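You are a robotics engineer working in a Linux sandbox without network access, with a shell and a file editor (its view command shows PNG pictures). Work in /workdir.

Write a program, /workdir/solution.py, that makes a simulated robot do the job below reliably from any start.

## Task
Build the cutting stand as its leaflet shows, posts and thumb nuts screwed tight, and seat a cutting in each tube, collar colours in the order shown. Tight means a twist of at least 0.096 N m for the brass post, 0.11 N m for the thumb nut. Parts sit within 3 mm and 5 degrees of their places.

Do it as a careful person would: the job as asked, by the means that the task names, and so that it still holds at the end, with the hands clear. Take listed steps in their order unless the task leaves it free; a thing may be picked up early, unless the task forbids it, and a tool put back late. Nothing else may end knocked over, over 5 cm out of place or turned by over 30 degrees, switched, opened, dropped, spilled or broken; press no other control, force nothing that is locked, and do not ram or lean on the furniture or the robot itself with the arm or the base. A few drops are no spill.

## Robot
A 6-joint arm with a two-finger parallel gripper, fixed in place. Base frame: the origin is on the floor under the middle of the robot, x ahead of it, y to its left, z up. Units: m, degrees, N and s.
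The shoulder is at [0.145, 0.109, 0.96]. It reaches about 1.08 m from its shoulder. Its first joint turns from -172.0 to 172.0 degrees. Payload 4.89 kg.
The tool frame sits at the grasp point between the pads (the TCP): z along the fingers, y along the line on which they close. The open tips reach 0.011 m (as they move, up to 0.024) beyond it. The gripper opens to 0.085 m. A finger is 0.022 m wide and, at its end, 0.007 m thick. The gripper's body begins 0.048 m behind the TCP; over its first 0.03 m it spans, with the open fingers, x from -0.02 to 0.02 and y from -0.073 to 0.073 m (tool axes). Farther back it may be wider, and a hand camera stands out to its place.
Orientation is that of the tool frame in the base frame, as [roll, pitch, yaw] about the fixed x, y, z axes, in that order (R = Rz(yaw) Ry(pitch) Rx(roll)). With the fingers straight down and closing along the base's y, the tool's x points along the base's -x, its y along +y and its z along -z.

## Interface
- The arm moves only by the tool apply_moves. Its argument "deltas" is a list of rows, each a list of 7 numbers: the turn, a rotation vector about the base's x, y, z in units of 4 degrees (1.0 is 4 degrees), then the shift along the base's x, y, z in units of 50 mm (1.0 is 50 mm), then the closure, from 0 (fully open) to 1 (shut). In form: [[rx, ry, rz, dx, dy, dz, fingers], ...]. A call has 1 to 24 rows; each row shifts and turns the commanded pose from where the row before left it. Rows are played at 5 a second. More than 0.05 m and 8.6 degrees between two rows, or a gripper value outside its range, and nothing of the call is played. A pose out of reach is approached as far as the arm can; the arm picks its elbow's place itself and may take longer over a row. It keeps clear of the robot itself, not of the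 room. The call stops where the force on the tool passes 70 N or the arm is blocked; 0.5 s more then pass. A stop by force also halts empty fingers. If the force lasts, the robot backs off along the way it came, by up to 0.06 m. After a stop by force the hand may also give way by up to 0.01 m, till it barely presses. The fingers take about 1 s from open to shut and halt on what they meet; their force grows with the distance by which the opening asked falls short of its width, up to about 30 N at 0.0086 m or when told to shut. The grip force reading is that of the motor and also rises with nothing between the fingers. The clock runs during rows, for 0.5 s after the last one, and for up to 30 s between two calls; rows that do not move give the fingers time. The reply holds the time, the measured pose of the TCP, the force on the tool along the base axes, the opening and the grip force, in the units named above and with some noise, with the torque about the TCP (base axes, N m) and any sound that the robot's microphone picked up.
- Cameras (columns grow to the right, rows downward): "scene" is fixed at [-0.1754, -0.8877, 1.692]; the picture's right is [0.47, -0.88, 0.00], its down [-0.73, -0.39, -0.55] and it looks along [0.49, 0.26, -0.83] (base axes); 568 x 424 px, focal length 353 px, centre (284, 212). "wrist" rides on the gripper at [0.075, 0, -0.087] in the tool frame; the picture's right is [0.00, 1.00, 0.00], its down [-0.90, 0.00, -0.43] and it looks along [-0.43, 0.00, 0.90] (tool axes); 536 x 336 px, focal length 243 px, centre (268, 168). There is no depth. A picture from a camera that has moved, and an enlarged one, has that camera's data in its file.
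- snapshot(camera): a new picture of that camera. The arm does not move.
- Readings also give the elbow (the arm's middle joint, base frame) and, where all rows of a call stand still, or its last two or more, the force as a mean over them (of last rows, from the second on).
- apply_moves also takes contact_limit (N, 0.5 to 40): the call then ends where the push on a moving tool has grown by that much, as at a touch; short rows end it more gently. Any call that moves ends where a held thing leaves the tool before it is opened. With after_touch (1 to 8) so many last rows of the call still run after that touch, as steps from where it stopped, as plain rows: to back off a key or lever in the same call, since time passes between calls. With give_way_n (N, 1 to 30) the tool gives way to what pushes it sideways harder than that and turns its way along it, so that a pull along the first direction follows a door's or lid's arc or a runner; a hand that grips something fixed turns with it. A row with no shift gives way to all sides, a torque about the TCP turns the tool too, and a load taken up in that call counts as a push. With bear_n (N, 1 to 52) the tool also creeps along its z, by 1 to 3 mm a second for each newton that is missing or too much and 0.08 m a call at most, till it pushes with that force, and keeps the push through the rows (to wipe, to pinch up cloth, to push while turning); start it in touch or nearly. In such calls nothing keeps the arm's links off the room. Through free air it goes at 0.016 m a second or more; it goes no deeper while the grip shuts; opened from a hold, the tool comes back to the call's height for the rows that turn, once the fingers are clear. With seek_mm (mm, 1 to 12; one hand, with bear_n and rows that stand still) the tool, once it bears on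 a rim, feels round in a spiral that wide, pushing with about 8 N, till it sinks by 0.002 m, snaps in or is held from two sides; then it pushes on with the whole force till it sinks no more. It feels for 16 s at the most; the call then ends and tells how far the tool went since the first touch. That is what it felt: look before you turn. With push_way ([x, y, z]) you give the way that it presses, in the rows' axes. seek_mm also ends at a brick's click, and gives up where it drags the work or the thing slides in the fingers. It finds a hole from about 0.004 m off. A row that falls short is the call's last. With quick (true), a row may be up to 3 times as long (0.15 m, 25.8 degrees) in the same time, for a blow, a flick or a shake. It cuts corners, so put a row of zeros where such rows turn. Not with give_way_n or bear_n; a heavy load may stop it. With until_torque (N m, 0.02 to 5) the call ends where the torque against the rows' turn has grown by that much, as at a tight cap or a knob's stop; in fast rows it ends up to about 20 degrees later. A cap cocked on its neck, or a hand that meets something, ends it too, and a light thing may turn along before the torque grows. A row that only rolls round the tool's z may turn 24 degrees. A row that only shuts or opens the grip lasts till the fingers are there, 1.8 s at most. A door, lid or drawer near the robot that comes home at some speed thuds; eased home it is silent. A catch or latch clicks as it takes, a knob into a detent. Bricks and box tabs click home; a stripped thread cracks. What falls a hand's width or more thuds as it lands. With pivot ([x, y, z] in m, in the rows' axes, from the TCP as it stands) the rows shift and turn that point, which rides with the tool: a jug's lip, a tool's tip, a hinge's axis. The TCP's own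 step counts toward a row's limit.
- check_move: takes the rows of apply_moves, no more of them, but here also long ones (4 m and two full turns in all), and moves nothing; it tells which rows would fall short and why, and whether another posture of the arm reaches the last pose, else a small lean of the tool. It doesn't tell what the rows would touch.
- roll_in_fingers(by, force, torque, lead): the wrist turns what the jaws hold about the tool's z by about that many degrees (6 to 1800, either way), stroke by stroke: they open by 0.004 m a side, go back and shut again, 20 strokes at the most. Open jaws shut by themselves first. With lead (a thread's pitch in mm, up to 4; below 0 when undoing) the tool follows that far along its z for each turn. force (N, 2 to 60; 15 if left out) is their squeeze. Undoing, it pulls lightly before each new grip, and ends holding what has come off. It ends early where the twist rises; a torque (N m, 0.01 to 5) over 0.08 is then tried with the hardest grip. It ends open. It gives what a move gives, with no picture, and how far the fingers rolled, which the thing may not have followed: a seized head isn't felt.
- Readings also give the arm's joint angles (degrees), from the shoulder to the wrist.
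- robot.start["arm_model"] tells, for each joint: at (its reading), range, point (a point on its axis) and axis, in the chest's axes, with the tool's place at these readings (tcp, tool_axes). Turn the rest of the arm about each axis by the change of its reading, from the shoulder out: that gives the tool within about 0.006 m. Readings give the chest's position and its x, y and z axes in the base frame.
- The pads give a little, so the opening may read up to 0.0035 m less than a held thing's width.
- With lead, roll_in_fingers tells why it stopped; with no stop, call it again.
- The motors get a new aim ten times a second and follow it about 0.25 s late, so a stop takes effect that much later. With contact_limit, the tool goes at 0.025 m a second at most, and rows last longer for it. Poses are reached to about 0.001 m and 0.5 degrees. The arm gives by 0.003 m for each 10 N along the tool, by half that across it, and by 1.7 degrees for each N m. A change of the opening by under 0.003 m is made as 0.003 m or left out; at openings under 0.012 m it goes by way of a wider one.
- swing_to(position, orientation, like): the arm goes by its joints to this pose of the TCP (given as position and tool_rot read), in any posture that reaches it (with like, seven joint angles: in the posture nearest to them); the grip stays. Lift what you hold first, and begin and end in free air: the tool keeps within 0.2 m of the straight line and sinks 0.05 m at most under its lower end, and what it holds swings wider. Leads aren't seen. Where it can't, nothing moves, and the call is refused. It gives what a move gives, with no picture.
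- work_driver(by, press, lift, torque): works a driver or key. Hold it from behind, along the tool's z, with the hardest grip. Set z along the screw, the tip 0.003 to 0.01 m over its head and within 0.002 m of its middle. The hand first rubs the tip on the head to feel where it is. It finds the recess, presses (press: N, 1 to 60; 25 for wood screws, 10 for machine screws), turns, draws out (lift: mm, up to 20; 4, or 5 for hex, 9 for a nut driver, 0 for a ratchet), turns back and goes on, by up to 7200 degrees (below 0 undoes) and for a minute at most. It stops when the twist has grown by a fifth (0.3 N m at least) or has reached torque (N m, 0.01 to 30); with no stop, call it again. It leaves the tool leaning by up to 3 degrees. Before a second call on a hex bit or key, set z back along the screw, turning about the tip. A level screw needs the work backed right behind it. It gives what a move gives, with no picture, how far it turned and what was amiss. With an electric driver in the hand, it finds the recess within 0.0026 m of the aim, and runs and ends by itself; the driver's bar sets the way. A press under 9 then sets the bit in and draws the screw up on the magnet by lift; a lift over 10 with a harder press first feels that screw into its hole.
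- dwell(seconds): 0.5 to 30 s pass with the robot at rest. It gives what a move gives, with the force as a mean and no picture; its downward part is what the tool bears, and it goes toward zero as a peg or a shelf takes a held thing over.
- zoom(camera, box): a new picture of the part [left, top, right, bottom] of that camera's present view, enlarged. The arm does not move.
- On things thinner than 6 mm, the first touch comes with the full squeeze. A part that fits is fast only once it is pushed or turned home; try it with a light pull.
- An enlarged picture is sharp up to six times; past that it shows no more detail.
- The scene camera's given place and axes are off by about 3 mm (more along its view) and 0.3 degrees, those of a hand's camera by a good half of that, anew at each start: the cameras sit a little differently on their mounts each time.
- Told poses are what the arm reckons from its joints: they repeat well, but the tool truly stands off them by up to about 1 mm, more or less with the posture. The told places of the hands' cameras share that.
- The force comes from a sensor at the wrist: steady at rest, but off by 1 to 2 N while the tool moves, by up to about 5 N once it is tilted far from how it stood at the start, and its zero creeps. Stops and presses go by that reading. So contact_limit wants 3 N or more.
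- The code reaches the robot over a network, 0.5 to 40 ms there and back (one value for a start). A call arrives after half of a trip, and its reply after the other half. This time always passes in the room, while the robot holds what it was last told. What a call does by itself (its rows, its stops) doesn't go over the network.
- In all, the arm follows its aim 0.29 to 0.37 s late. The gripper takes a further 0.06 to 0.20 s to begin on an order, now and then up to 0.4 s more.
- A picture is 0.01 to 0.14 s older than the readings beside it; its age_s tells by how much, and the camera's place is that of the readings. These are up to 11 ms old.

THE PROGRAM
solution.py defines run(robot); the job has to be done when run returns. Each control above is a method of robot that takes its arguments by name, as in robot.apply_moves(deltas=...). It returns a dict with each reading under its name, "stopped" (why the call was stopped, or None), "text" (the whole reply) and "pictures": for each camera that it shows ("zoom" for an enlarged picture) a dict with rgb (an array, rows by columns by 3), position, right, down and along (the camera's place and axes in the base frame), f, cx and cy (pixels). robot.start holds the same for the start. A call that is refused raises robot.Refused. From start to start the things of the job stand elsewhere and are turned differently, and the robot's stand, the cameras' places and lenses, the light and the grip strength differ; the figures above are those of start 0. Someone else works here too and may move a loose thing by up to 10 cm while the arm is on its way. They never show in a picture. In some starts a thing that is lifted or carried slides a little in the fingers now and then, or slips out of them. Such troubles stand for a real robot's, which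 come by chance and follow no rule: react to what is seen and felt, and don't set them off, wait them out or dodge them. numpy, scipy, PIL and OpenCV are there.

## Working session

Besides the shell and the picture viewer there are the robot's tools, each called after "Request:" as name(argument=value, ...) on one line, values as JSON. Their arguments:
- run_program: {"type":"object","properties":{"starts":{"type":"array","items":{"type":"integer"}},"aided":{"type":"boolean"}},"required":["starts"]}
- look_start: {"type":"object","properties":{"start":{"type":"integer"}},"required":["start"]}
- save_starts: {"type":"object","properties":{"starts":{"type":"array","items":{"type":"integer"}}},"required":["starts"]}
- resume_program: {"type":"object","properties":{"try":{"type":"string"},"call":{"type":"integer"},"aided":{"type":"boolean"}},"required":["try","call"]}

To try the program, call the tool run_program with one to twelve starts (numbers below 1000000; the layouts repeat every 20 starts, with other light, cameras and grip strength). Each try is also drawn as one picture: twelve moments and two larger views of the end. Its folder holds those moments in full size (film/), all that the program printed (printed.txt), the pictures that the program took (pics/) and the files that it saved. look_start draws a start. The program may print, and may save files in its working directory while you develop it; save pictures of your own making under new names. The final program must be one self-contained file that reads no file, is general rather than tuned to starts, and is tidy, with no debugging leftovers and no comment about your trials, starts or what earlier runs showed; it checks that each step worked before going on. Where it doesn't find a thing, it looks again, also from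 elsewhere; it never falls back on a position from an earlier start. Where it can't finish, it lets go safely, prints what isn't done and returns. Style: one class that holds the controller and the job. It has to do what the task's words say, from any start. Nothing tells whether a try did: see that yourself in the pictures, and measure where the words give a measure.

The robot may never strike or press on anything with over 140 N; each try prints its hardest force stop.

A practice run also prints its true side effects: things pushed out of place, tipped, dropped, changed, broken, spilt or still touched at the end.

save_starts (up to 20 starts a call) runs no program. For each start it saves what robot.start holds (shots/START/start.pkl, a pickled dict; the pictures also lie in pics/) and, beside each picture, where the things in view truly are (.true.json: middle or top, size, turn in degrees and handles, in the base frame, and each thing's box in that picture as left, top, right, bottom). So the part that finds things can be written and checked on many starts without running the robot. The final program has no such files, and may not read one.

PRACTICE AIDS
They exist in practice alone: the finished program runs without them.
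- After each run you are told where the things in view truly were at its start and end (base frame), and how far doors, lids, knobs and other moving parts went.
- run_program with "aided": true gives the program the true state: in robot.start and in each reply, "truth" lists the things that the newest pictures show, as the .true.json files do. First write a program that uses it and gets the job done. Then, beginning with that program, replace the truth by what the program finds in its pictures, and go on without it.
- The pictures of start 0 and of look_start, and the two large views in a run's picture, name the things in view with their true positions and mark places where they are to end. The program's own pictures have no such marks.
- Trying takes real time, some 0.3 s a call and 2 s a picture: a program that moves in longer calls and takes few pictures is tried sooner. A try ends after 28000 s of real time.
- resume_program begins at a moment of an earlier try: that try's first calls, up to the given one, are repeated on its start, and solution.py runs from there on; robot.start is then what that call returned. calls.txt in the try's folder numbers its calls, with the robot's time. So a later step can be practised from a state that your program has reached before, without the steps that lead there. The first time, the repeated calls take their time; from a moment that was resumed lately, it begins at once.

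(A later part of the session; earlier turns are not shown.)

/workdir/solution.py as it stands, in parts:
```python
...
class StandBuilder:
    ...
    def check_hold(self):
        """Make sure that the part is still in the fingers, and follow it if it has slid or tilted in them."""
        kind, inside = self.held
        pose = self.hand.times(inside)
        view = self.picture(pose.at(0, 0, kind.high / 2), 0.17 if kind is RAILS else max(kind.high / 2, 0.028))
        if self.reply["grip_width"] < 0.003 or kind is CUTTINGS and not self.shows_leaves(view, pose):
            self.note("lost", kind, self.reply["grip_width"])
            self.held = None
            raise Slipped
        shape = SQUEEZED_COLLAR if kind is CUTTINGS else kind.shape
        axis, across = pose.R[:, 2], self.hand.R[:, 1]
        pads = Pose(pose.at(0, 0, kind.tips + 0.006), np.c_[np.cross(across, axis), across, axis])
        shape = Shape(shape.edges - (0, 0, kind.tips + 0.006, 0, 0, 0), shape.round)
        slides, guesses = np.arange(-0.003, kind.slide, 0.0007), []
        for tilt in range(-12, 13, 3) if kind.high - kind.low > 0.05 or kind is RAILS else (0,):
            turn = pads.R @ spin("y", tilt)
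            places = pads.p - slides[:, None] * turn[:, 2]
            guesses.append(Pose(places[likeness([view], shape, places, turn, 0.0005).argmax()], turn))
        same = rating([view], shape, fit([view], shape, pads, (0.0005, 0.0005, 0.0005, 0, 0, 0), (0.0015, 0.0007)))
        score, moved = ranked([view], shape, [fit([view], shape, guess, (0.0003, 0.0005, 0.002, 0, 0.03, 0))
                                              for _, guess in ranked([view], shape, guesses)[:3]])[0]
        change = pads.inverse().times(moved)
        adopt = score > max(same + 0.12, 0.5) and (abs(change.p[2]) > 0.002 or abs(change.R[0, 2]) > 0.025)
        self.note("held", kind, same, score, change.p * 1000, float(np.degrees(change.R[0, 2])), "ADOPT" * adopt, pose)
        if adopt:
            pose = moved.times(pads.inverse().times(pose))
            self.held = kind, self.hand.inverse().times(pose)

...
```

Request:
run_program(starts=[60,61,62,63,64,65,66,67,68,69,70,79], aided=true)

```text
start 60: the program ran to its end; ended at 982 s after 287 calls; force stops 0; side effects: cs pothos is still touched; picture: runs/013_start60/film.png
truly, at the start (base frame, m): stand base middle [0.382, -0.711, 0.767], turned -134.0 degrees; tube rail middle [0.074, -0.941, 0.788], turned -45.0 degrees; glass tube middle [0.44, -0.412, 0.826], turned -135.0 degrees; pothos cutting middle [0.65, -0.464, 0.844], turned -45.0 degrees; glass tube middle [0.484, -0.455, 0.826], turned -135.0 degrees; inch plant cutting middle [0.518, -0.333, 0.843], turned -45.0 degrees; glass tube middle [0.528, -0.499, 0.826], turned -135.0 degrees; mint cutting middle [0.694, -0.508, 0.839], turned -45.0 degrees; glass tube middle [0.572, -0.543, 0.826], turned -135.0 degrees; coleus cutting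 middle [0.562, -0.377, 0.842], turned -45.0 degrees; glass tube middle [0.616, -0.586, 0.826], turned -135.0 degrees; pilea cutting middle [0.608, -0.419, 0.84], turned -45.0 degrees; brass post middle [0.141, -0.817, 0.819], turned -135.0 degrees; brass post middle [0.205, -0.881, 0.819], turned -135.0 degrees; thumb nut middle [0.069, -0.826, 0.782], turned -135.0 degrees; thumb nut middle [0.133, -0.889, 0.782], turned -135.0 degrees
truly, at the end (base frame, m): stand base middle [0.382, -0.711, 0.767], turned -135.0 degrees; tube rail middle [0.383, -0.71, 0.848], turned -135.0 degrees; pothos cutting middle [0.65, -0.464, 0.973], turned -45.0 degrees; inch plant cutting middle [0.518, -0.333, 0.843], turned -45.0 degrees; mint cutting middle [0.694, -0.508, 0.839], turned -45.0 degrees; coleus cutting middle [0.562, -0.377, 0.842], turned -45.0 degrees; pilea cutting middle [0.608, -0.419, 0.84], turned -45.0 degrees; brass post middle [0.481, -0.61, 0.818], turned -94.0 degrees; thumb nut middle [0.481, -0.61, 0.862], turned -86.0 degrees; cutting tray middle [0.57, -0.456, 0.799], turned -135.0 degrees; label roll middle [0.795, -0.442, 0.772], turned 135.0 degrees; sticky note pad middle [0.87, -0.544, 0.755], turned 145.0 degrees; laminating pouch middle [0.916, -0.322, 0.751], turned -137.0 degrees; label printer print button middle [0.991, -0.601, 0.802], slid to -0.0 (shut 0.0, open 0.002); photo printer print button middle [0.853, -0.804, 0.814], slid to -0.0 (shut 0.0, open 0.002)
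truly, parts that move: label printer print button slides from 0 (shut) to 2 (open) mm: -0 at the start, -0 to -0 on the way, -0 at the end; photo printer print button slides from 0 (shut) to 2 (open) mm: -0 at the start, -0 to -0 on the way, -0 at the end
CRASH TypeError("can't multiply sequence by non-int of type 'numpy.bool'") 10 286

start 61: the program ran to its end; ended at 1154 s after 400 calls; force stops 0; side effects: none; picture: runs/013_start61/film.png
truly, at the start (base frame, m): stand base middle [0.32, -0.685, 0.767], turned -64.0 degrees; tube rail middle [0.088, -0.873, 0.788], turned -45.0 degrees; glass tube middle [0.425, -0.343, 0.826], turned -134.0 degrees; pothos cutting middle [0.636, -0.391, 0.844], turned -44.0 degrees; glass tube middle [0.47, -0.386, 0.826], turned -134.0 degrees; inch plant cutting middle [0.502, -0.262, 0.843], turned -44.0 degrees; glass tube middle [0.514, -0.429, 0.826], turned -134.0 degrees; mint cutting middle [0.681, -0.434, 0.839], turned -44.0 degrees; glass tube middle [0.559, -0.471, 0.826], turned -134.0 degrees; coleus cutting middle [0.546, -0.305, 0.842], turned -44.0 degrees; glass tube middle [0.604, -0.514, 0.826], turned -134.0 degrees; pilea cutting middle [0.593, -0.347, 0.84], turned -44.0 degrees; brass post middle [0.156, -0.75, 0.819], turned -135.0 degrees; brass post middle [0.219, -0.813, 0.819], turned -135.0 degrees; thumb nut middle [0.083, -0.758, 0.782], turned -135.0 degrees; thumb nut middle [0.147, -0.822, 0.782], turned -135.0 degrees
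truly, at the end (base frame, m): stand base middle [0.321, -0.685, 0.767], turned -64.0 degrees; tube rail middle [0.32, -0.684, 0.848], turned -64.0 degrees; glass tube middle [0.276, -0.594, 0.816], turned -159.0 degrees; pothos cutting middle [0.277, -0.594, 0.864], turned -64.0 degrees; glass tube middle [0.299, -0.64, 0.816], turned -155.0 degrees; inch plant cutting middle [0.3, -0.639, 0.863], turned -64.0 degrees; glass tube middle [0.321, -0.684, 0.816], turned -157.0 degrees; mint cutting middle [0.681, -0.434, 0.839], turned -44.0 degrees; glass tube middle [0.342, -0.729, 0.816], turned -155.0 degrees; coleus cutting middle [0.546, -0.305, 0.842], turned -44.0 degrees; glass tube middle [0.364, -0.775, 0.816], turned -154.0 degrees; pilea cutting middle [0.593, -0.347, 0.84], turned -44.0 degrees; brass post middle [0.259, -0.558, 0.818], turned 154.0 degrees; brass post middle [0.382, -0.812, 0.818], turned 150.0 degrees; thumb nut middle [0.259, -0.558, 0.862], turned 161.0 degrees; thumb nut middle [0.382, -0.812, 0.862], turned 146.0 degrees
Not finished: no red cutting could be picked up. Not done: red cutting at +0 mm, blue cutting at +50 mm, orange cutting at +100 mm.
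399 calls 1153.9 s 81 cpu

start 62: the program ran to its end; ended at 423 s after 153 calls; force stops 0; side effects: cs nut is still touched; picture: runs/013_start62/film.png
truly, at the start (base frame, m): stand base middle [0.374, -0.739, 0.767], turned -123.0 degrees; tube rail middle [0.053, -0.909, 0.788], turned -45.0 degrees; glass tube middle [0.373, -0.39, 0.826], turned -132.0 degrees; pothos cutting middle [0.586, -0.432, 0.844], turned -42.0 degrees; glass tube middle [0.419, -0.431, 0.826], turned -132.0 degrees; inch plant cutting middle [0.447, -0.307, 0.843], turned -42.0 degrees; glass tube middle [0.465, -0.473, 0.826], turned -132.0 degrees; mint cutting middle [0.632, -0.473, 0.839], turned -42.0 degrees; glass tube middle [0.512, -0.514, 0.826], turned -132.0 degrees; coleus cutting middle [0.493, -0.349, 0.842], turned -42.0 degrees; glass tube middle [0.558, -0.556, 0.826], turned -132.0 degrees; pilea cutting middle [0.541, -0.389, 0.84], turned -42.0 degrees; brass post middle [0.12, -0.785, 0.819], turned -135.0 degrees; brass post middle [0.184, -0.849, 0.819], turned -135.0 degrees; thumb nut middle [0.048, -0.793, 0.782], turned -135.0 degrees; thumb nut middle [0.112, -0.857, 0.782], turned -135.0 degrees
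truly, at the end (base frame, m): stand base middle [0.368, -0.727, 0.767], turned -120.0 degrees; tube rail middle [0.369, -0.726, 0.848], turned -120.0 degrees; glass tube middle [0.373, -0.39, 0.826], turned -132.0 degrees; pothos cutting middle [0.586, -0.432, 0.844], turned -42.0 degrees; glass tube middle [0.419, -0.431, 0.826], turned -132.0 degrees; inch plant cutting middle [0.447, -0.307, 0.843], turned -42.0 degrees; glass tube middle [0.465, -0.473, 0.826], turned -132.0 degrees; mint cutting middle [0.632, -0.473, 0.839], turned -42.0 degrees; glass tube middle [0.512, -0.514, 0.826], turned -132.0 degrees; coleus cutting middle [0.493, -0.349, 0.842], turned -42.0 degrees; glass tube middle [0.558, -0.556, 0.826], turned -132.0 degrees; pilea cutting middle [0.541, -0.389, 0.84], turned -42.0 degrees; brass post middle [0.439, -0.605, 0.818], turned -79.0 degrees; brass post middle [0.297, -0.849, 0.818], turned -84.0 degrees; thumb nut middle [0.372, -0.729, 0.976], turned -74.0 degrees; thumb nut middle [0.112, -0.857, 0.782], turned -135.0 degrees
CRASH TypeError("can't multiply sequence by non-int of type 'numpy.bool'") 3 152

start 63: the program ran to its end; ended at 999 s after 319 calls; force stops 0; side effects: cs pothos is still touched; picture: runs/013_start63/film.png
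truly, at the start (base frame, m): stand base middle [0.332, -0.605, 0.767], turned 102.0 degrees; tube rail middle [0.018, -0.873, 0.788], turned -45.0 degrees; glass tube middle [0.356, -0.335, 0.826], turned -132.0 degrees; pothos cutting middle [0.569, -0.377, 0.844], turned -42.0 degrees; glass tube middle [0.403, -0.376, 0.826], turned -132.0 degrees; inch plant cutting middle [0.431, -0.252, 0.843], turned -42.0 degrees; glass tube middle [0.449, -0.418, 0.826], turned -132.0 degrees; mint cutting middle [0.615, -0.418, 0.839], turned -42.0 degrees; glass tube middle [0.495, -0.459, 0.826], turned -132.0 degrees; coleus cutting middle [0.477, -0.294, 0.842], turned -42.0 degrees; glass tube middle [0.541, -0.501, 0.826], turned -132.0 degrees; pilea cutting middle [0.524, -0.334, 0.84], turned -42.0 degrees; brass post middle [0.085, -0.75, 0.819], turned -135.0 degrees; brass post middle [0.148, -0.813, 0.819], turned -135.0 degrees; thumb nut middle [0.013, -0.758, 0.782], turned -135.0 degrees; thumb nut middle [0.076, -0.822, 0.782], turned -135.0 degrees
truly, at the end (base frame, m): stand base middle [0.332, -0.605, 0.767], turned 102.0 degrees; tube rail middle [0.331, -0.605, 0.848], turned -78.0 degrees; glass tube middle [0.311, -0.508, 0.816], turned -161.0 degrees; pothos cutting middle [0.33, -0.606, 0.996], turned 103.0 degrees; glass tube middle [0.332, -0.604, 0.816], turned -162.0 degrees; inch plant cutting middle [0.431, -0.252, 0.843], turned -42.0 degrees; glass tube middle [0.321, -0.557, 0.816], turned -163.0 degrees; mint cutting middle [0.615, -0.418, 0.839], turned -42.0 degrees; glass tube middle [0.353, -0.703, 0.817], turned -163.0 degrees; coleus cutting middle [0.477, -0.294, 0.842], turned -42.0 degrees; glass tube middle [0.342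, -0.653, 0.816], turned -163.0 degrees; pilea cutting middle [0.524, -0.334, 0.84], turned -42.0 degrees; brass post middle [0.362, -0.743, 0.818], turned -33.0 degrees; brass post middle [0.302, -0.467, 0.818], turned -39.0 degrees; thumb nut middle [0.362, -0.743, 0.862], turned -29.0 degrees; thumb nut middle [0.302, -0.467, 0.862], turned -33.0 degrees
CRASH TypeError("can't multiply sequence by non-int of type 'numpy.bool'") 10 318

start 64: the program ran to its end; ended at 373 s after 102 calls; force stops 0; side effects: cs rail is still touched; picture: runs/013_start64/film.png
truly, at the start (base frame, m): stand base middle [0.418, -0.693, 0.767], turned -136.0 degrees; tube rail middle [0.124, -0.909, 0.788], turned -45.0 degrees; glass tube middle [0.468, -0.389, 0.826], turned -134.0 degrees; pothos cutting middle [0.679, -0.439, 0.844], turned -44.0 degrees; glass tube middle [0.513, -0.432, 0.826], turned -134.0 degrees; inch plant cutting middle [0.546, -0.309, 0.843], turned -44.0 degrees; glass tube middle [0.557, -0.475, 0.826], turned -134.0 degrees; mint cutting middle [0.723, -0.482, 0.839], turned -44.0 degrees; glass tube middle [0.602, -0.519, 0.826], turned -134.0 degrees; coleus cutting middle [0.59, -0.353, 0.842], turned -44.0 degrees; glass tube middle [0.646, -0.562, 0.826], turned -134.0 degrees; pilea cutting middle [0.636, -0.394, 0.84], turned -44.0 degrees; brass post middle [0.191, -0.785, 0.819], turned -135.0 degrees; brass post middle [0.255, -0.849, 0.819], turned -135.0 degrees; thumb nut middle [0.119, -0.793, 0.782], turned -135.0 degrees; thumb nut middle [0.182, -0.857, 0.782], turned -135.0 degrees
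truly, at the end (base frame, m): stand base middle [0.418, -0.693, 0.767], turned -136.0 degrees; tube rail middle [0.417, -0.693, 0.882], turned -136.0 degrees; glass tube middle [0.468, -0.389, 0.826], turned -134.0 degrees; pothos cutting middle [0.679, -0.439, 0.844], turned -44.0 degrees; glass tube middle [0.513, -0.432, 0.826], turned -134.0 degrees; inch plant cutting middle [0.546, -0.309, 0.843], turned -44.0 degrees; glass tube middle [0.557, -0.475, 0.826], turned -134.0 degrees; mint cutting middle [0.723, -0.482, 0.839], turned -44.0 degrees; glass tube middle [0.602, -0.519, 0.826], turned -134.0 degrees; coleus cutting middle [0.59, -0.353, 0.842], turned -44.0 degrees; glass tube middle [0.646, -0.562, 0.826], turned -134.0 degrees; pilea cutting middle [0.636, -0.394, 0.84], turned -44.0 degrees; brass post middle [0.52, -0.596, 0.818], turned -98.0 degrees; brass post middle [0.316, -0.791, 0.818], turned -102.0 degrees; thumb nut middle [0.119, -0.793, 0.782], turned -135.0 degrees; thumb nut middle [0.182, -0.857, 0.782], turned -135.0 degrees
CRASH TypeError("can't multiply sequence by non-int of type 'numpy.bool'") 2 101

start 65: the program ran to its end; ended at 1140 s after 413 calls; force stops 0; side effects: none; picture: runs/013_start65/film.png
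truly, at the start (base frame, m): stand base middle [0.258, -0.676, 0.767], turned -1.0 degrees; tube rail middle [-0.018, -0.909, 0.788], turned -45.0 degrees; glass tube middle [0.309, -0.373, 0.826], turned -132.0 degrees; pothos cutting middle [0.522, -0.415, 0.844], turned -42.0 degrees; glass tube middle [0.355, -0.415, 0.826], turned -132.0 degrees; inch plant cutting middle [0.384, -0.29, 0.843], turned -42.0 degrees; glass tube middle [0.401, -0.456, 0.826], turned -132.0 degrees; mint cutting middle [0.568, -0.457, 0.839], turned -42.0 degrees; glass tube middle [0.447, -0.498, 0.826], turned -132.0 degrees; coleus cutting middle [0.43, -0.332, 0.842], turned -42.0 degrees; glass tube middle [0.494, -0.539, 0.826], turned -132.0 degrees; pilea cutting middle [0.477, -0.372, 0.84], turned -42.0 degrees; brass post middle [0.049, -0.785, 0.819], turned -135.0 degrees; brass post middle [0.113, -0.849, 0.819], turned -135.0 degrees; thumb nut middle [-0.023, -0.793, 0.782], turned -135.0 degrees; thumb nut middle [0.041, -0.857, 0.782], turned -135.0 degrees
truly, at the end (base frame, m): stand base middle [0.258, -0.675, 0.767], turned -1.0 degrees; tube rail middle [0.257, -0.674, 0.848], turned 0.0 degrees; glass tube middle [0.158, -0.675, 0.816], turned 103.0 degrees; pothos cutting middle [0.158, -0.674, 0.864], turned 0.0 degrees; glass tube middle [0.208, -0.675, 0.816], turned -78.0 degrees; inch plant cutting middle [0.208, -0.674, 0.863], turned 0.0 degrees; glass tube middle [0.258, -0.674, 0.816], turned -79.0 degrees; mint cutting middle [0.258, -0.674, 0.859], turned -1.0 degrees; glass tube middle [0.307, -0.675, 0.816], turned -80.0 degrees; coleus cutting middle [0.307, -0.674, 0.862], turned 0.0 degrees; glass tube middle [0.358, -0.675,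 0.816], turned -81.0 degrees; pilea cutting middle [0.358, -0.672, 0.86], turned 0.0 degrees; brass post middle [0.117, -0.674, 0.818], turned -135.0 degrees; thumb nut middle [0.117, -0.674, 0.862], turned -123.0 degrees; cutting stand leaflet middle [0.452, -0.862, 0.883], turned -135.0 degrees; rail tray middle [0.025, -0.866, 0.766], turned -135.0 degrees
The stand is built and the five cuttings are seated.
412 calls 1139.6 s 75 cpu

start 66: the program ran to its end; ended at 572 s after 243 calls; force stops 0; side effects: none; picture: runs/013_start66/film.png
truly, at the start (base frame, m): stand base middle [0.307, -0.727, 0.767], turned -145.0 degrees; tube rail middle [0.018, -0.944, 0.788], turned -45.0 degrees; glass tube middle [0.366, -0.408, 0.826], turned -134.0 degrees; pothos cutting middle [0.577, -0.459, 0.844], turned -44.0 degrees; glass tube middle [0.411, -0.452, 0.826], turned -134.0 degrees; inch plant cutting middle [0.444, -0.329, 0.843], turned -44.0 degrees; glass tube middle [0.455, -0.495, 0.826], turned -134.0 degrees; mint cutting middle [0.621, -0.502, 0.839], turned -44.0 degrees; glass tube middle [0.499, -0.538, 0.826], turned -134.0 degrees; coleus cutting middle [0.488, -0.372, 0.842], turned -44.0 degrees; glass tube middle [0.544, -0.581, 0.826], turned -134.0 degrees; pilea cutting middle [0.534, -0.414, 0.84], turned -44.0 degrees; brass post middle [0.085, -0.82, 0.819], turned -135.0 degrees; brass post middle [0.148, -0.884, 0.819], turned -135.0 degrees; thumb nut middle [0.013, -0.829, 0.782], turned -135.0 degrees; thumb nut middle [0.076, -0.892, 0.782], turned -135.0 degrees
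truly, at the end (base frame, m): stand base middle [0.307, -0.727, 0.767], turned -145.0 degrees; tube rail middle [0.308, -0.728, 0.848], turned -145.0 degrees; glass tube middle [0.366, -0.408, 0.826], turned -134.0 degrees; pothos cutting middle [0.577, -0.459, 0.844], turned -44.0 degrees; glass tube middle [0.411, -0.452, 0.826], turned -134.0 degrees; inch plant cutting middle [0.444, -0.329, 0.843], turned -44.0 degrees; glass tube middle [0.455, -0.495, 0.826], turned -134.0 degrees; mint cutting middle [0.621, -0.502, 0.839], turned -44.0 degrees; glass tube middle [0.499, -0.538, 0.826], turned -134.0 degrees; coleus cutting middle [0.488, -0.372, 0.842], turned -44.0 degrees; glass tube middle [0.544, -0.581, 0.826], turned -134.0 degrees; pilea cutting middle [0.534, -0.414, 0.84], turned -44.0 degrees; brass post middle [0.423, -0.647, 0.818], turned -102.0 degrees; brass post middle [0.191, -0.808, 0.818], turned -106.0 degrees; thumb nut middle [0.469, -0.677, 0.761], turned 103.0 degrees; thumb nut middle [0.076, -0.892, 0.782], turned -135.0 degrees
Not finished: the thumb nut at -141 mm does not come tight. Not done: thumb nut at -141 mm, thumb nut at +141 mm, tube at -100 mm, tube at -50 mm, tube at +0 mm, tube at +50 mm, tube at +100 mm, yellow cutting at -100 mm, white cutting at -50 mm, red cutting at +0 mm, blue cutting at +50 mm, orange cutting at +100 mm.
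242 calls 572.4 s 23 cpu

start 67: the program ran to its end; ended at 1286 s after 474 calls; force stops 0; side effects: none; picture: runs/013_start67/film.png
truly, at the start (base frame, m): stand base middle [0.451, -0.645, 0.767], turned -139.0 degrees; tube rail middle [0.159, -0.873, 0.788], turned -45.0 degrees; glass tube middle [0.491, -0.359, 0.826], turned -128.0 degrees; pothos cutting middle [0.705, -0.387, 0.844], turned -38.0 degrees; glass tube middle [0.54, -0.397, 0.826], turned -128.0 degrees; inch plant cutting middle [0.56, -0.272, 0.843], turned -38.0 degrees; glass tube middle [0.588, -0.436, 0.826], turned -128.0 degrees; mint cutting middle [0.754, -0.425, 0.839], turned -38.0 degrees; glass tube middle [0.637, -0.474, 0.826], turned -128.0 degrees; coleus cutting middle [0.608, -0.31, 0.842], turned -38.0 degrees; glass tube middle [0.686, -0.512, 0.826], turned -128.0 degrees; pilea cutting middle [0.658, -0.347, 0.84], turned -38.0 degrees; brass post middle [0.226, -0.75, 0.819], turned -135.0 degrees; brass post middle [0.29, -0.813, 0.819], turned -135.0 degrees; thumb nut middle [0.154, -0.758, 0.782], turned -135.0 degrees; thumb nut middle [0.218, -0.822, 0.782], turned -135.0 degrees
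truly, at the end (base frame, m): stand base middle [0.451, -0.644, 0.767], turned -139.0 degrees; tube rail middle [0.451, -0.643, 0.848], turned -139.0 degrees; glass tube middle [0.527, -0.579, 0.817], turned 132.0 degrees; pothos cutting middle [0.527, -0.58, 0.864], turned -139.0 degrees; glass tube middle [0.489, -0.61, 0.816], turned 133.0 degrees; inch plant cutting middle [0.489, -0.612, 0.863], turned -141.0 degrees; glass tube middle [0.451, -0.643, 0.816], turned 132.0 degrees; mint cutting middle [0.451, -0.644, 0.859], turned -139.0 degrees; glass tube middle [0.413, -0.677, 0.817], turned 132.0 degrees; coleus cutting middle [0.414, -0.678, 0.862], turned -139.0 degrees; glass tube middle [0.375, -0.709, 0.816], turned 131.0 degrees; pilea cutting middle [0.377, -0.712, 0.86], turned -139.0 degrees; brass post middle [0.558, -0.552, 0.818], turned -105.0 degrees; brass post middle [0.344, -0.736, 0.818], turned -109.0 degrees; thumb nut middle [0.558, -0.552, 0.862], turned -105.0 degrees; thumb nut middle [0.344, -0.736, 0.862], turned -105.0 degrees
The stand is built and the five cuttings are seated.
473 calls 1285.9 s 104 cpu

start 68: the program ran to its end; ended at 910 s after 241 calls; force stops 0; side effects: cs tube is still touched; picture: runs/013_start68/film.png
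truly, at the start (base frame, m): stand base middle [0.352, -0.699, 0.767], turned -171.0 degrees; tube rail middle [0.053, -0.909, 0.788], turned -45.0 degrees; glass tube middle [0.395, -0.363, 0.826], turned -136.0 degrees; pothos cutting middle [0.603, -0.42, 0.844], turned -46.0 degrees; glass tube middle [0.438, -0.407, 0.826], turned -136.0 degrees; inch plant cutting middle [0.475, -0.286, 0.843], turned -46.0 degrees; glass tube middle [0.48, -0.452, 0.826], turned -136.0 degrees; mint cutting middle [0.646, -0.465, 0.839], turned -46.0 degrees; glass tube middle [0.523, -0.497, 0.826], turned -136.0 degrees; coleus cutting middle [0.518, -0.331, 0.842], turned -46.0 degrees; glass tube middle [0.566, -0.542, 0.826], turned -136.0 degrees; pilea cutting middle [0.562, -0.374, 0.84], turned -46.0 degrees; brass post middle [0.12, -0.785, 0.819], turned -135.0 degrees; brass post middle [0.184, -0.849, 0.819], turned -135.0 degrees; thumb nut middle [0.048, -0.793, 0.782], turned -135.0 degrees; thumb nut middle [0.112, -0.857, 0.782], turned -135.0 degrees
truly, at the end (base frame, m): stand base middle [0.352, -0.698, 0.767], turned -171.0 degrees; tube rail middle [0.352, -0.699, 0.848], turned 10.0 degrees; glass tube middle [0.451, -0.682, 0.816], turned -79.0 degrees; glass tube middle [0.402, -0.691, 0.816], turned -79.0 degrees; inch plant cutting middle [0.475, -0.286, 0.843], turned -46.0 degrees; glass tube middle [0.352, -0.698, 0.816], turned -79.0 degrees; glass tube middle [0.352, -0.692, 0.988], turned -170.0 degrees; coleus cutting middle [0.518, -0.331, 0.842], turned -46.0 degrees; glass tube middle [0.566, -0.542, 0.826], turned -136.0 degrees; pilea cutting middle [0.562, -0.374, 0.84], turned -46.0 degrees; brass post middle [0.213, -0.721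, 0.818], turned -134.0 degrees; thumb nut middle [0.491, -0.676, 0.862], turned -135.0 degrees; thumb nut middle [0.213, -0.721, 0.862], turned -152.0 degrees; cutting stand leaflet middle [0.523, -0.862, 0.883], turned -135.0 degrees; rail tray middle [0.095, -0.866, 0.766], turned -135.0 degrees; cutting tray middle [0.524, -0.411, 0.799], turned -136.0 degrees
CRASH TypeError("can't multiply sequence by non-int of type 'numpy.bool'") 8 240

start 69: the program crashed; ended at 82 s after 45 calls; force stops 0; side effects: cs post is still touched; picture: runs/013_start69/film.png
truly, at the start (base frame, m): stand base middle [0.434, -0.651, 0.767], turned -136.0 degrees; tube rail middle [0.159, -0.873, 0.788], turned -45.0 degrees; glass tube middle [0.512, -0.341, 0.826], turned -136.0 degrees; pothos cutting middle [0.721, -0.397, 0.844], turned -46.0 degrees; glass tube middle [0.555, -0.385, 0.826], turned -136.0 degrees; inch plant cutting middle [0.592, -0.263, 0.843], turned -46.0 degrees; glass tube middle [0.599, -0.43, 0.826], turned -136.0 degrees; mint cutting middle [0.765, -0.441, 0.839], turned -46.0 degrees; glass tube middle [0.642, -0.474, 0.826], turned -136.0 degrees; coleus cutting middle [0.635, -0.308, 0.842], turned -46.0 degrees; glass tube middle [0.685, -0.519, 0.826], turned -136.0 degrees; pilea cutting middle [0.68, -0.351, 0.84], turned -46.0 degrees; brass post middle [0.226, -0.75, 0.819], turned -135.0 degrees; brass post middle [0.29, -0.813, 0.819], turned -135.0 degrees; thumb nut middle [0.154, -0.758, 0.782], turned -135.0 degrees; thumb nut middle [0.218, -0.822, 0.782], turned -135.0 degrees
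truly, at the end (base frame, m): stand base middle [0.434, -0.651, 0.767], turned -136.0 degrees; tube rail middle [0.159, -0.873, 0.788], turned -45.0 degrees; pothos cutting middle [0.721, -0.397, 0.844], turned -46.0 degrees; inch plant cutting middle [0.592, -0.263, 0.843], turned -46.0 degrees; mint cutting middle [0.765, -0.441, 0.839], turned -46.0 degrees; coleus cutting middle [0.635, -0.308, 0.842], turned -46.0 degrees; brass post middle [0.227, -0.749, 0.849], turned -135.0 degrees; brass post middle [0.29, -0.813, 0.819], turned -135.0 degrees; thumb nut middle [0.154, -0.758, 0.782], turned -135.0 degrees; thumb nut middle [0.218, -0.822, 0.782], turned -135.0 degrees; rail tray middle [0.202, -0.831, 0.766], turned -135.0 degrees; cutting stand leaflet middle [0.587, -0.855, 0.883], turned -135.0 degrees; highlighter middle [0.414, -1.057, 0.757], turned 131.0 degrees; calculator four key middle [0.116, -1.097, 0.766], slid to -0.0 (shut 0.0, open 0.002); calculator seven key middle [0.131, -1.112, 0.766], slid to -0.0 (shut 0.0, open 0.002); earbud case middle [0.354, -1.103, 0.762], turned -165.0 degrees
truly, parts that move: calculator four key slides from 0 (shut) to 2 (open) mm: -0 at the start, -0 to -0 on the way, -0 at the end; calculator seven key slides from 0 (shut) to 2 (open) mm: -0 at the start, -0 to -0 on the way, -0 at the end
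CRASH TypeError("can't multiply sequence by non-int of type 'numpy.bool'") 0 44
Traceback (most recent call last):
  File "solution.py", line 1165, in run
    b.call("snapshot", camera="scene"); print("TRUTH", [(t["name"], t["centre"], t["yaw"], t["tilt"]) for t in b.truth], file=b.log)
                                                                                 ~^^^^^^^
KeyError: 'yaw'

start 70: the program ran to its end; ended at 955 s after 280 calls; force stops 0; side effects: cs pothos is still touched; picture: runs/013_start70/film.png
truly, at the start (base frame, m): stand base middle [0.338, -0.614, 0.767], turned -118.0 degrees; tube rail middle [0.043, -0.83, 0.788], turned -45.0 degrees; glass tube middle [0.389, -0.296, 0.826], turned -135.0 degrees; pothos cutting middle [0.599, -0.351, 0.844], turned -45.0 degrees; glass tube middle [0.433, -0.34, 0.826], turned -135.0 degrees; inch plant cutting middle [0.469, -0.218, 0.843], turned -45.0 degrees; glass tube middle [0.476, -0.384, 0.826], turned -135.0 degrees; mint cutting middle [0.642, -0.395, 0.839], turned -45.0 degrees; glass tube middle [0.52, -0.428, 0.826], turned -135.0 degrees; coleus cutting middle [0.512, -0.262, 0.842], turned -45.0 degrees; glass tube middle [0.563, -0.472, 0.826], turned -135.0 degrees; pilea cutting middle [0.557, -0.305, 0.84], turned -45.0 degrees; brass post middle [0.11, -0.706, 0.819], turned -135.0 degrees; brass post middle [0.174, -0.77, 0.819], turned -135.0 degrees; thumb nut middle [0.038, -0.715, 0.782], turned -135.0 degrees; thumb nut middle [0.102, -0.778, 0.782], turned -135.0 degrees
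truly, at the end (base frame, m): stand base middle [0.337, -0.614, 0.767], turned -118.0 degrees; tube rail middle [0.338, -0.613, 0.848], turned -118.0 degrees; glass tube middle [0.386, -0.525, 0.816], turned 148.0 degrees; pothos cutting middle [0.598, -0.35, 0.974], turned -45.0 degrees; glass tube middle [0.362, -0.569, 0.816], turned 148.0 degrees; inch plant cutting middle [0.469, -0.218, 0.843], turned -45.0 degrees; glass tube middle [0.338, -0.613, 0.816], turned 148.0 degrees; mint cutting middle [0.642, -0.395, 0.839], turned -45.0 degrees; glass tube middle [0.314, -0.658, 0.817], turned 148.0 degrees; coleus cutting middle [0.512, -0.262, 0.842], turned -45.0 degrees; glass tube middle [0.291, -0.701, 0.816], turned 149.0 degrees; pilea cutting middle [0.557, -0.305, 0.84], turned -45.0 degrees; brass post middle [0.405, -0.49, 0.818], turned -79.0 degrees; thumb nut middle [0.405, -0.49, 0.862], turned -69.0 degrees; thumb nut middle [0.27, -0.738, 0.862], turned -78.0 degrees; cutting tray middle [0.519, -0.342, 0.799], turned -135.0 degrees
CRASH TypeError("can't multiply sequence by non-int of type 'numpy.bool'") 10 279

start 79: the program ran to its end; ended at 980 s after 331 calls; force stops 0; side effects: none; picture: runs/013_start79/film.png
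truly, at the start (base frame, m): stand base middle [0.397, -0.805, 0.767], turned -119.0 degrees; tube rail middle [0.088, -1.015, 0.788], turned -45.0 degrees; glass tube middle [0.431, -0.459, 0.826], turned -135.0 degrees; pothos cutting middle [0.641, -0.512, 0.844], turned -45.0 degrees; glass tube middle [0.475, -0.503, 0.826], turned -135.0 degrees; inch plant cutting middle [0.509, -0.38, 0.843], turned -45.0 degrees; glass tube middle [0.519, -0.546, 0.826], turned -135.0 degrees; mint cutting middle [0.685, -0.555, 0.839], turned -45.0 degrees; glass tube middle [0.562, -0.59, 0.826], turned -135.0 degrees; coleus cutting middle [0.553, -0.424, 0.842], turned -45.0 degrees; glass tube middle [0.606, -0.634, 0.826], turned -135.0 degrees; pilea cutting middle [0.598, -0.466, 0.84], turned -45.0 degrees; brass post middle [0.156, -0.891, 0.819], turned -135.0 degrees; brass post middle [0.219, -0.955, 0.819], turned -135.0 degrees; thumb nut middle [0.083, -0.899, 0.782], turned -135.0 degrees; thumb nut middle [0.147, -0.963, 0.782], turned -135.0 degrees
truly, at the end (base frame, m): stand base middle [0.366, -0.771, 0.767], turned -133.0 degrees; tube rail middle [0.368, -0.77, 0.848], turned -133.0 degrees; glass tube middle [0.436, -0.697, 0.816], turned 143.0 degrees; pothos cutting middle [0.64, -0.512, 0.844], turned -45.0 degrees; glass tube middle [0.402, -0.734, 0.816], turned 143.0 degrees; inch plant cutting middle [0.509, -0.38, 0.843], turned -45.0 degrees; glass tube middle [0.367, -0.771, 0.816], turned 142.0 degrees; mint cutting middle [0.684, -0.555, 0.839], turned -45.0 degrees; glass tube middle [0.333, -0.807, 0.816], turned 142.0 degrees; coleus cutting middle [0.553, -0.424, 0.842], turned -45.0 degrees; glass tube middle [0.606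, -0.635, 0.826], turned -129.0 degrees; pilea cutting middle [0.598, -0.466, 0.84], turned -45.0 degrees; brass post middle [0.463, -0.668, 0.818], turned -93.0 degrees; brass post middle [0.27, -0.873, 0.818], turned -97.0 degrees; thumb nut middle [0.27, -0.873, 0.862], turned -87.0 degrees; thumb nut middle [0.463, -0.668, 0.862], turned -91.0 degrees
Not finished: the place of the tube at +100 mm is out of reach. Not done: tube at +100 mm, yellow cutting at -100 mm, white cutting at -50 mm, red cutting at +0 mm, blue cutting at +50 mm, orange cutting at +100 mm.
330 calls 980.3 s 45 cpu
```

```bash
cd /workdir && sed -i 's/"ADOPT" \* adopt/"ADOPT" if adopt else "-"/' job.py && sed -i 's/t\["yaw"\], t\["tilt"\]) for t in b.truth\]/t.get("yaw"), t.get("tilt")) for t in b.truth]/' hooks.py; for d in runs/013_*; do echo "== $d"; grep -E "^   !|SLIPPED|lost" $d/log.txt | cut -c1-210; done; echo; grep -h " base " runs/013_start6[0-3]/log.txt | cut -c1-150
```

```text
== runs/013_start60
== runs/013_start61
   ! 1 apply_moves {} REACH [-0.0775, -0.7069, 1.0522] [-0.3, 0.5, 0.4] 0.0851
   ! 219 apply_moves {'stopped': 'stopped in row 5: the held thing left the tool; the commanded pose is '}  [0.514, -0.4279, 1.0055] [0.3, 0.4, 0.5] 0.0
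219 850.0 SLIPPED tube [ 0.514  -0.4279  1.0055]
221 851.2 lost tube 0.000
221 851.2 SLIPPED tube [ 0.5141 -0.4279  1.0055]
   ! 355 apply_moves {} REACH [-0.0189, -0.5109, 1.1042] [0.8, 0.3, 0.3] 0.0424
== runs/013_start62
   ! 1 apply_moves {} REACH [-0.1803, -0.7532, 1.0051] [0.9, 0.0, 0.1] 0.0853
   ! 3 apply_moves {} REACH [-0.1797, -0.7522, 1.0054] [0.6, -0.3, -0.1] 0.0853
   ! 5 apply_moves {} REACH [-0.1797, -0.7522, 1.0052] [0.6, -0.5, -0.2] 0.0853
   ! 7 apply_moves {} REACH [-0.1797, -0.7522, 1.0053] [0.9, -0.1, -0.2] 0.0853
   ! 11 apply_moves {} REACH [-0.0707, -0.7049, 1.1061] [1.1, -0.2, 0.0] 0.0853
   ! 13 apply_moves {} REACH [-0.0703, -0.705, 1.1062] [0.7, -0.1, -0.1] 0.0853
   ! 23 apply_moves {} REACH [-0.0626, -0.7038, 1.1066] [0.5, -0.8, 0.2] 0.0853
== runs/013_start63
   ! 1 apply_moves {} REACH [-0.1169, -0.7368, 1.0541] [-0.1, -0.3, 0.0] 0.0853
   ! 3 apply_moves {} REACH [-0.1163, -0.7361, 1.054] [0.0, -0.1, 0.3] 0.0853
   ! 5 apply_moves {} REACH [-0.1163, -0.7361, 1.054] [-0.5, 0.2, 0.4] 0.0853
   ! 161 apply_moves {} REACH [0.0563, -0.4435, 0.959] [0.2, 0.2, 0.2] 0.0467
   ! 163 apply_moves {} REACH [0.0566, -0.4435, 0.9589] [0.4, 0.3, 0.3] 0.0467
   ! 218 apply_moves {} REACH [-0.0783, -0.7155, 1.1001] [0.3, 0.0, 0.3] 0.0467
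   ! 220 apply_moves {} REACH [-0.0741, -0.7126, 1.0991] [-0.2, 0.4, -0.3] 0.0467
   ! 269 apply_moves {} REACH [-0.0203, -0.5103, 1.0825] [-0.4, 0.4, -0.2] 0.0408
== runs/013_start64
   ! 1 apply_moves {} REACH [-0.1016, -0.7252, 1.0449] [0.1, 1.0, 0.3] 0.085
== runs/013_start65
== runs/013_start66
== runs/013_start67
== runs/013_start68
== runs/013_start69
== runs/013_start70
   ! 1 apply_moves {} REACH [-0.0152, -0.4943, 1.1064] [0.7, 0.2, 0.0] 0.0853
== runs/013_start79

25 44.0 base 0.954 [ 0.3809 -0.7113  0.7717] yaw 45.4 tilt 0.0 ERR [-1.1 -0.3 -0.3] tyaw -134.0 ttilt 0 [ 73.   -2.1 -90.2]
27 49.6 base 0.954 [ 0.3809 -0.7113  0.7716] yaw 45.4 tilt 0.0 ERR [-1.1 -0.3 -0.4] tyaw -134.0 ttilt 0 [ 73.4  -2.1 -90. ]
30 57.7 base 0.953 [ 0.3808 -0.7113  0.7717] yaw 45.5 tilt 0.0 ERR [-1.2 -0.3 -0.3] tyaw -134.0 ttilt 0 [ 73.5  -1.6 -90.1]
25 41.8 base 0.937 [ 0.3204 -0.6852  0.7715] yaw 115.9 tilt 0.0 ERR [ 0.4 -0.2 -0.5] tyaw -64.0 ttilt 0 [ 76.4  -1.4 -86.2]
28 49.5 base 0.936 [ 0.3204 -0.6852  0.7714] yaw 116.0 tilt 0.0 ERR [ 0.4 -0.2 -0.6] tyaw -64.0 ttilt 0 [ 76.4  -1.1 -86. ]
31 57.5 base 0.937 [ 0.3204 -0.685   0.7717] yaw 116.0 tilt 0.0 ERR [ 0.4 -0.  -0.3] tyaw -64.0 ttilt 0 [ 76.2  -1.5 -86.5]
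36 57.5 base 0.956 [ 0.3741 -0.7398  0.7723] yaw 56.8 tilt 0.0 ERR [ 0.1 -0.8  0.3] tyaw -123.0 ttilt 0 [ 72.5   0.3 -87.5]
38 63.4 base 0.953 [ 0.3741 -0.7398  0.772 ] yaw 56.7 tilt 0.0 ERR [ 0.1 -0.8 -0. ] tyaw -123.0 ttilt 0 [ 73.2  -0.1 -87. ]
41 71.4 base 0.947 [ 0.374  -0.7397  0.7722] yaw 56.7 tilt 0.0 ERR [ 0.  -0.7  0.2] tyaw -123.0 ttilt 0 [ 73.2   0.4 -87.4]
25 42.7 base 0.941 [ 0.3325 -0.6056  0.772 ] yaw 102.3 tilt 0.0 ERR [ 0.5 -0.6  0. ] tyaw 102.0 ttilt 0 [ 75.9  -0.5 -92.9]
27 46.5 base 0.939 [ 0.3325 -0.6056  0.772 ] yaw 102.4 tilt 0.0 ERR [ 0.5 -0.6  0. ] tyaw 102.0 ttilt 0 [ 76.   -0.3 -92.9]
```

```bash
cd /workdir && grep -A14 "stock ('cutting', 'red'" runs/013_start61/log.txt | tail -12 | cut -c1-200; echo; grep -E "nut" runs/013_start66/log.txt | head -16 | cut -c1-230; echo; tail -8 runs/013_start79/log.txt | head -7 | cut -c1-230; grep slide runs/013_*/log.txt | cut -c1-220
```

```text
--
350 1059.0 stock ('cutting', 'red') [(0.56, array([ 0.6802, -0.4342,  0.8487]))]
352 1069.4 close cutting 0.485 [ 0.6777 -0.432   0.8487] yaw 0.0 tilt 0.0 ERR [-3.3  2.   2.7] tyaw -44.0 ttilt 0
354 1073.2 over cutting 0.107 [ 0.6778 -0.4323  0.8487] yaw -43.6 tilt 0.0 ERR [-3.2  1.7  2.7] tyaw -44.0 ttilt 0
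   ! 355 apply_moves {} REACH [-0.0189, -0.5109, 1.1042] [0.8, 0.3, 0.3] 0.0424
366 1090.9 stock ('cutting', 'red') [(0.53, array([ 0.6799, -0.434 ,  0.8487]))]
368 1101.0 close cutting 0.475 [ 0.6775 -0.4325  0.8487] yaw 0.0 tilt 0.0 ERR [-3.5  1.5  2.7] tyaw -44.0 ttilt 0
370 1104.7 over cutting 0.100 [ 0.6777 -0.4324  0.8487] yaw -43.6 tilt 0.0 ERR [-3.3  1.6  2.7] tyaw -44.0 ttilt 0
382 1121.9 stock ('cutting', 'red') [(0.6, array([ 0.6804, -0.4344,  0.8487]))]
384 1132.0 close cutting 0.505 [ 0.6773 -0.4322  0.8487] yaw 0.0 tilt 0.0 ERR [-3.7  1.8  2.7] tyaw -44.0 ttilt 0
386 1135.7 over cutting 0.088 [ 0.6775 -0.4323  0.8487] yaw -43.6 tilt 0.0 ERR [-3.5  1.7  2.7] tyaw -44.0 ttilt 0
TRUTH [('stand base', [0.321, -0.685, 0.767], -64.0, 0), ('tube rail', [0.32, -0.684, 0.848], -64.0, 0), ('glass tube', [0.276, -0.594, 0.816], -159.0, 0), ('pothos cutting', [0.277, -0.594, 0.864], -

106 374.1 stock ('thumb nut', None) [(0.69, array([ 0.014 , -0.8276,  0.7739])), (0.68, array([ 0.0894, -1.0192,  0.7739])), (0.6, array([ 0.0778, -0.8911,  0.7739]))]
108 381.9 close thumb nut 0.664 [ 0.0134 -0.8285  0.7739] yaw 0.0 tilt 0.0 ERR [ 0.4  0.5 -0.1] tyaw -135.0 ttilt 0
110 385.5 over thumb nut 0.788 [ 0.0127 -0.8284  0.7739] yaw 0.0 tilt 0.0 ERR [-0.3  0.6 -0.1] tyaw -135.0 ttilt 0
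116 392.2 grip thumb nut 0.026 32.700 [-1.3, -0.1, 2.1]
118 393.4 held thumb nut 0.773 0.773 [ 0.0959  0.0219 -0.0237] 0.012  [ 0.0124 -0.8278  0.8043] yaw 0.4 tilt 0.4 ERR [ 0.2  0.4 -0.3] tyaw -135.0 ttilt 0 w 0.026
121 397.0 held thumb nut 0.746 0.744 [ 0.2548  0.11   -0.1484] -0.402  [ 0.3123 -0.7335  0.9704] yaw 37.7 tilt 0.2 ERR [ 0.2  0.5 -0.4] tyaw -98.0 ttilt 0 w 0.026
123 399.4 held thumb nut 0.902 0.903 [0.1137 0.0163 0.0749] -0.473  [ 0.4241 -0.6461  0.8849] yaw 37.7 tilt 0.3 ERR [0.6 0.5 0.1] tyaw -98.0 ttilt 0 w 0.026
128 404.4 lowered thumb nut 0 [-0.0009 -0.0002  0.0063] [-3.0, 1.0, -3.8] True
129 426.5 rolled thumb nut 170.000 True [0.0025 0.0001 0.0365]
145 447.3 rolled thumb nut 0.000 True [0.0023 0.0001 0.0364]
161 468.1 rolled thumb nut 0.000 True [0.0023 0.     0.0363]
177 488.9 rolled thumb nut 0.000 True [0.0022 0.     0.0363]
193 509.7 rolled thumb nut 0.000 True [ 0.0022 -0.0002  0.0363]
209 530.5 rolled thumb nut 0.000 True [ 0.0022 -0.0003  0.0363]
225 551.3 rolled thumb nut 0.000 True [ 0.0019 -0.0007  0.0364]
TRUTH [('stand base', [0.307, -0.727, 0.767], -145.0, 0), ('tube rail', [0.308, -0.728, 0.848], -145.0, 0), ('glass tube', [0.366, -0.408, 0.826], -134.0, 0), ('pothos cutting', [0.577, -0.459, 0.844], -44.0, 0), ('glass tube', [0

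309 945.6 placed tube 0.584 [ 0.3337 -0.8066  0.7636] yaw 0.0 tilt 0.0 ERR [0.7 0.4 0.1] tyaw 142.0 ttilt 0 [0.0741 0.1778 0.    ]
311 950.5 close tube 0.710 [ 0.6056 -0.6335  0.7736] yaw 0.0 tilt 0.0 ERR [-0.4  0.5  0.1] tyaw -135.0 ttilt 0
313 953.7 over tube 0.727 [ 0.606  -0.6335  0.7736] yaw 0.0 tilt 0.0 ERR [0.  0.5 0.1] tyaw -135.0 ttilt 0
318 959.2 grip tube 0.027 38.000 [-0.2, 0.3, 0.3]
320 960.9 held tube 0.808 0.801 [ 0.4 -0.3 -0.5] 0.619  [ 0.6063 -0.6327  0.8891] yaw -0.1 tilt 0.1 ERR [0.7 1.  0.4] tyaw -135.0 ttilt 0 w 0.0266
322 964.1 stand 0.859 148 [ 0.3672 -0.7702  0.7716] yaw -132.9 tilt 0.0 ERR [ 1.2  0.8 -0.4] tyaw -133.0 ttilt 0
323 964.1 held tube 0.744 0.719 [ 3.5 -0.4 -4. ] -2.866  [ 0.3619 -0.7649  0.9348] yaw 6.1 tilt 0.2 ERR [ 0.8 -0.4 -0.3] tyaw -126.0 ttilt 0 w 0.0266
runs/013_start62/log.txt:45 77.7 slide -0.004 0.005 [ 0.374  -0.7397  0.7722] yaw -123.3 tilt 0.0 [ 0.3681 -0.7259  0.7722] yaw -119.3 tilt 0.0
runs/013_start79/log.txt:34 65.0 slide -0.073 -0.014 [ 0.3966 -0.8044  0.7716] yaw -119.0 tilt 0.0 [ 0.3661 -0.7713  0.7716] yaw -135.0 tilt 0.0
```

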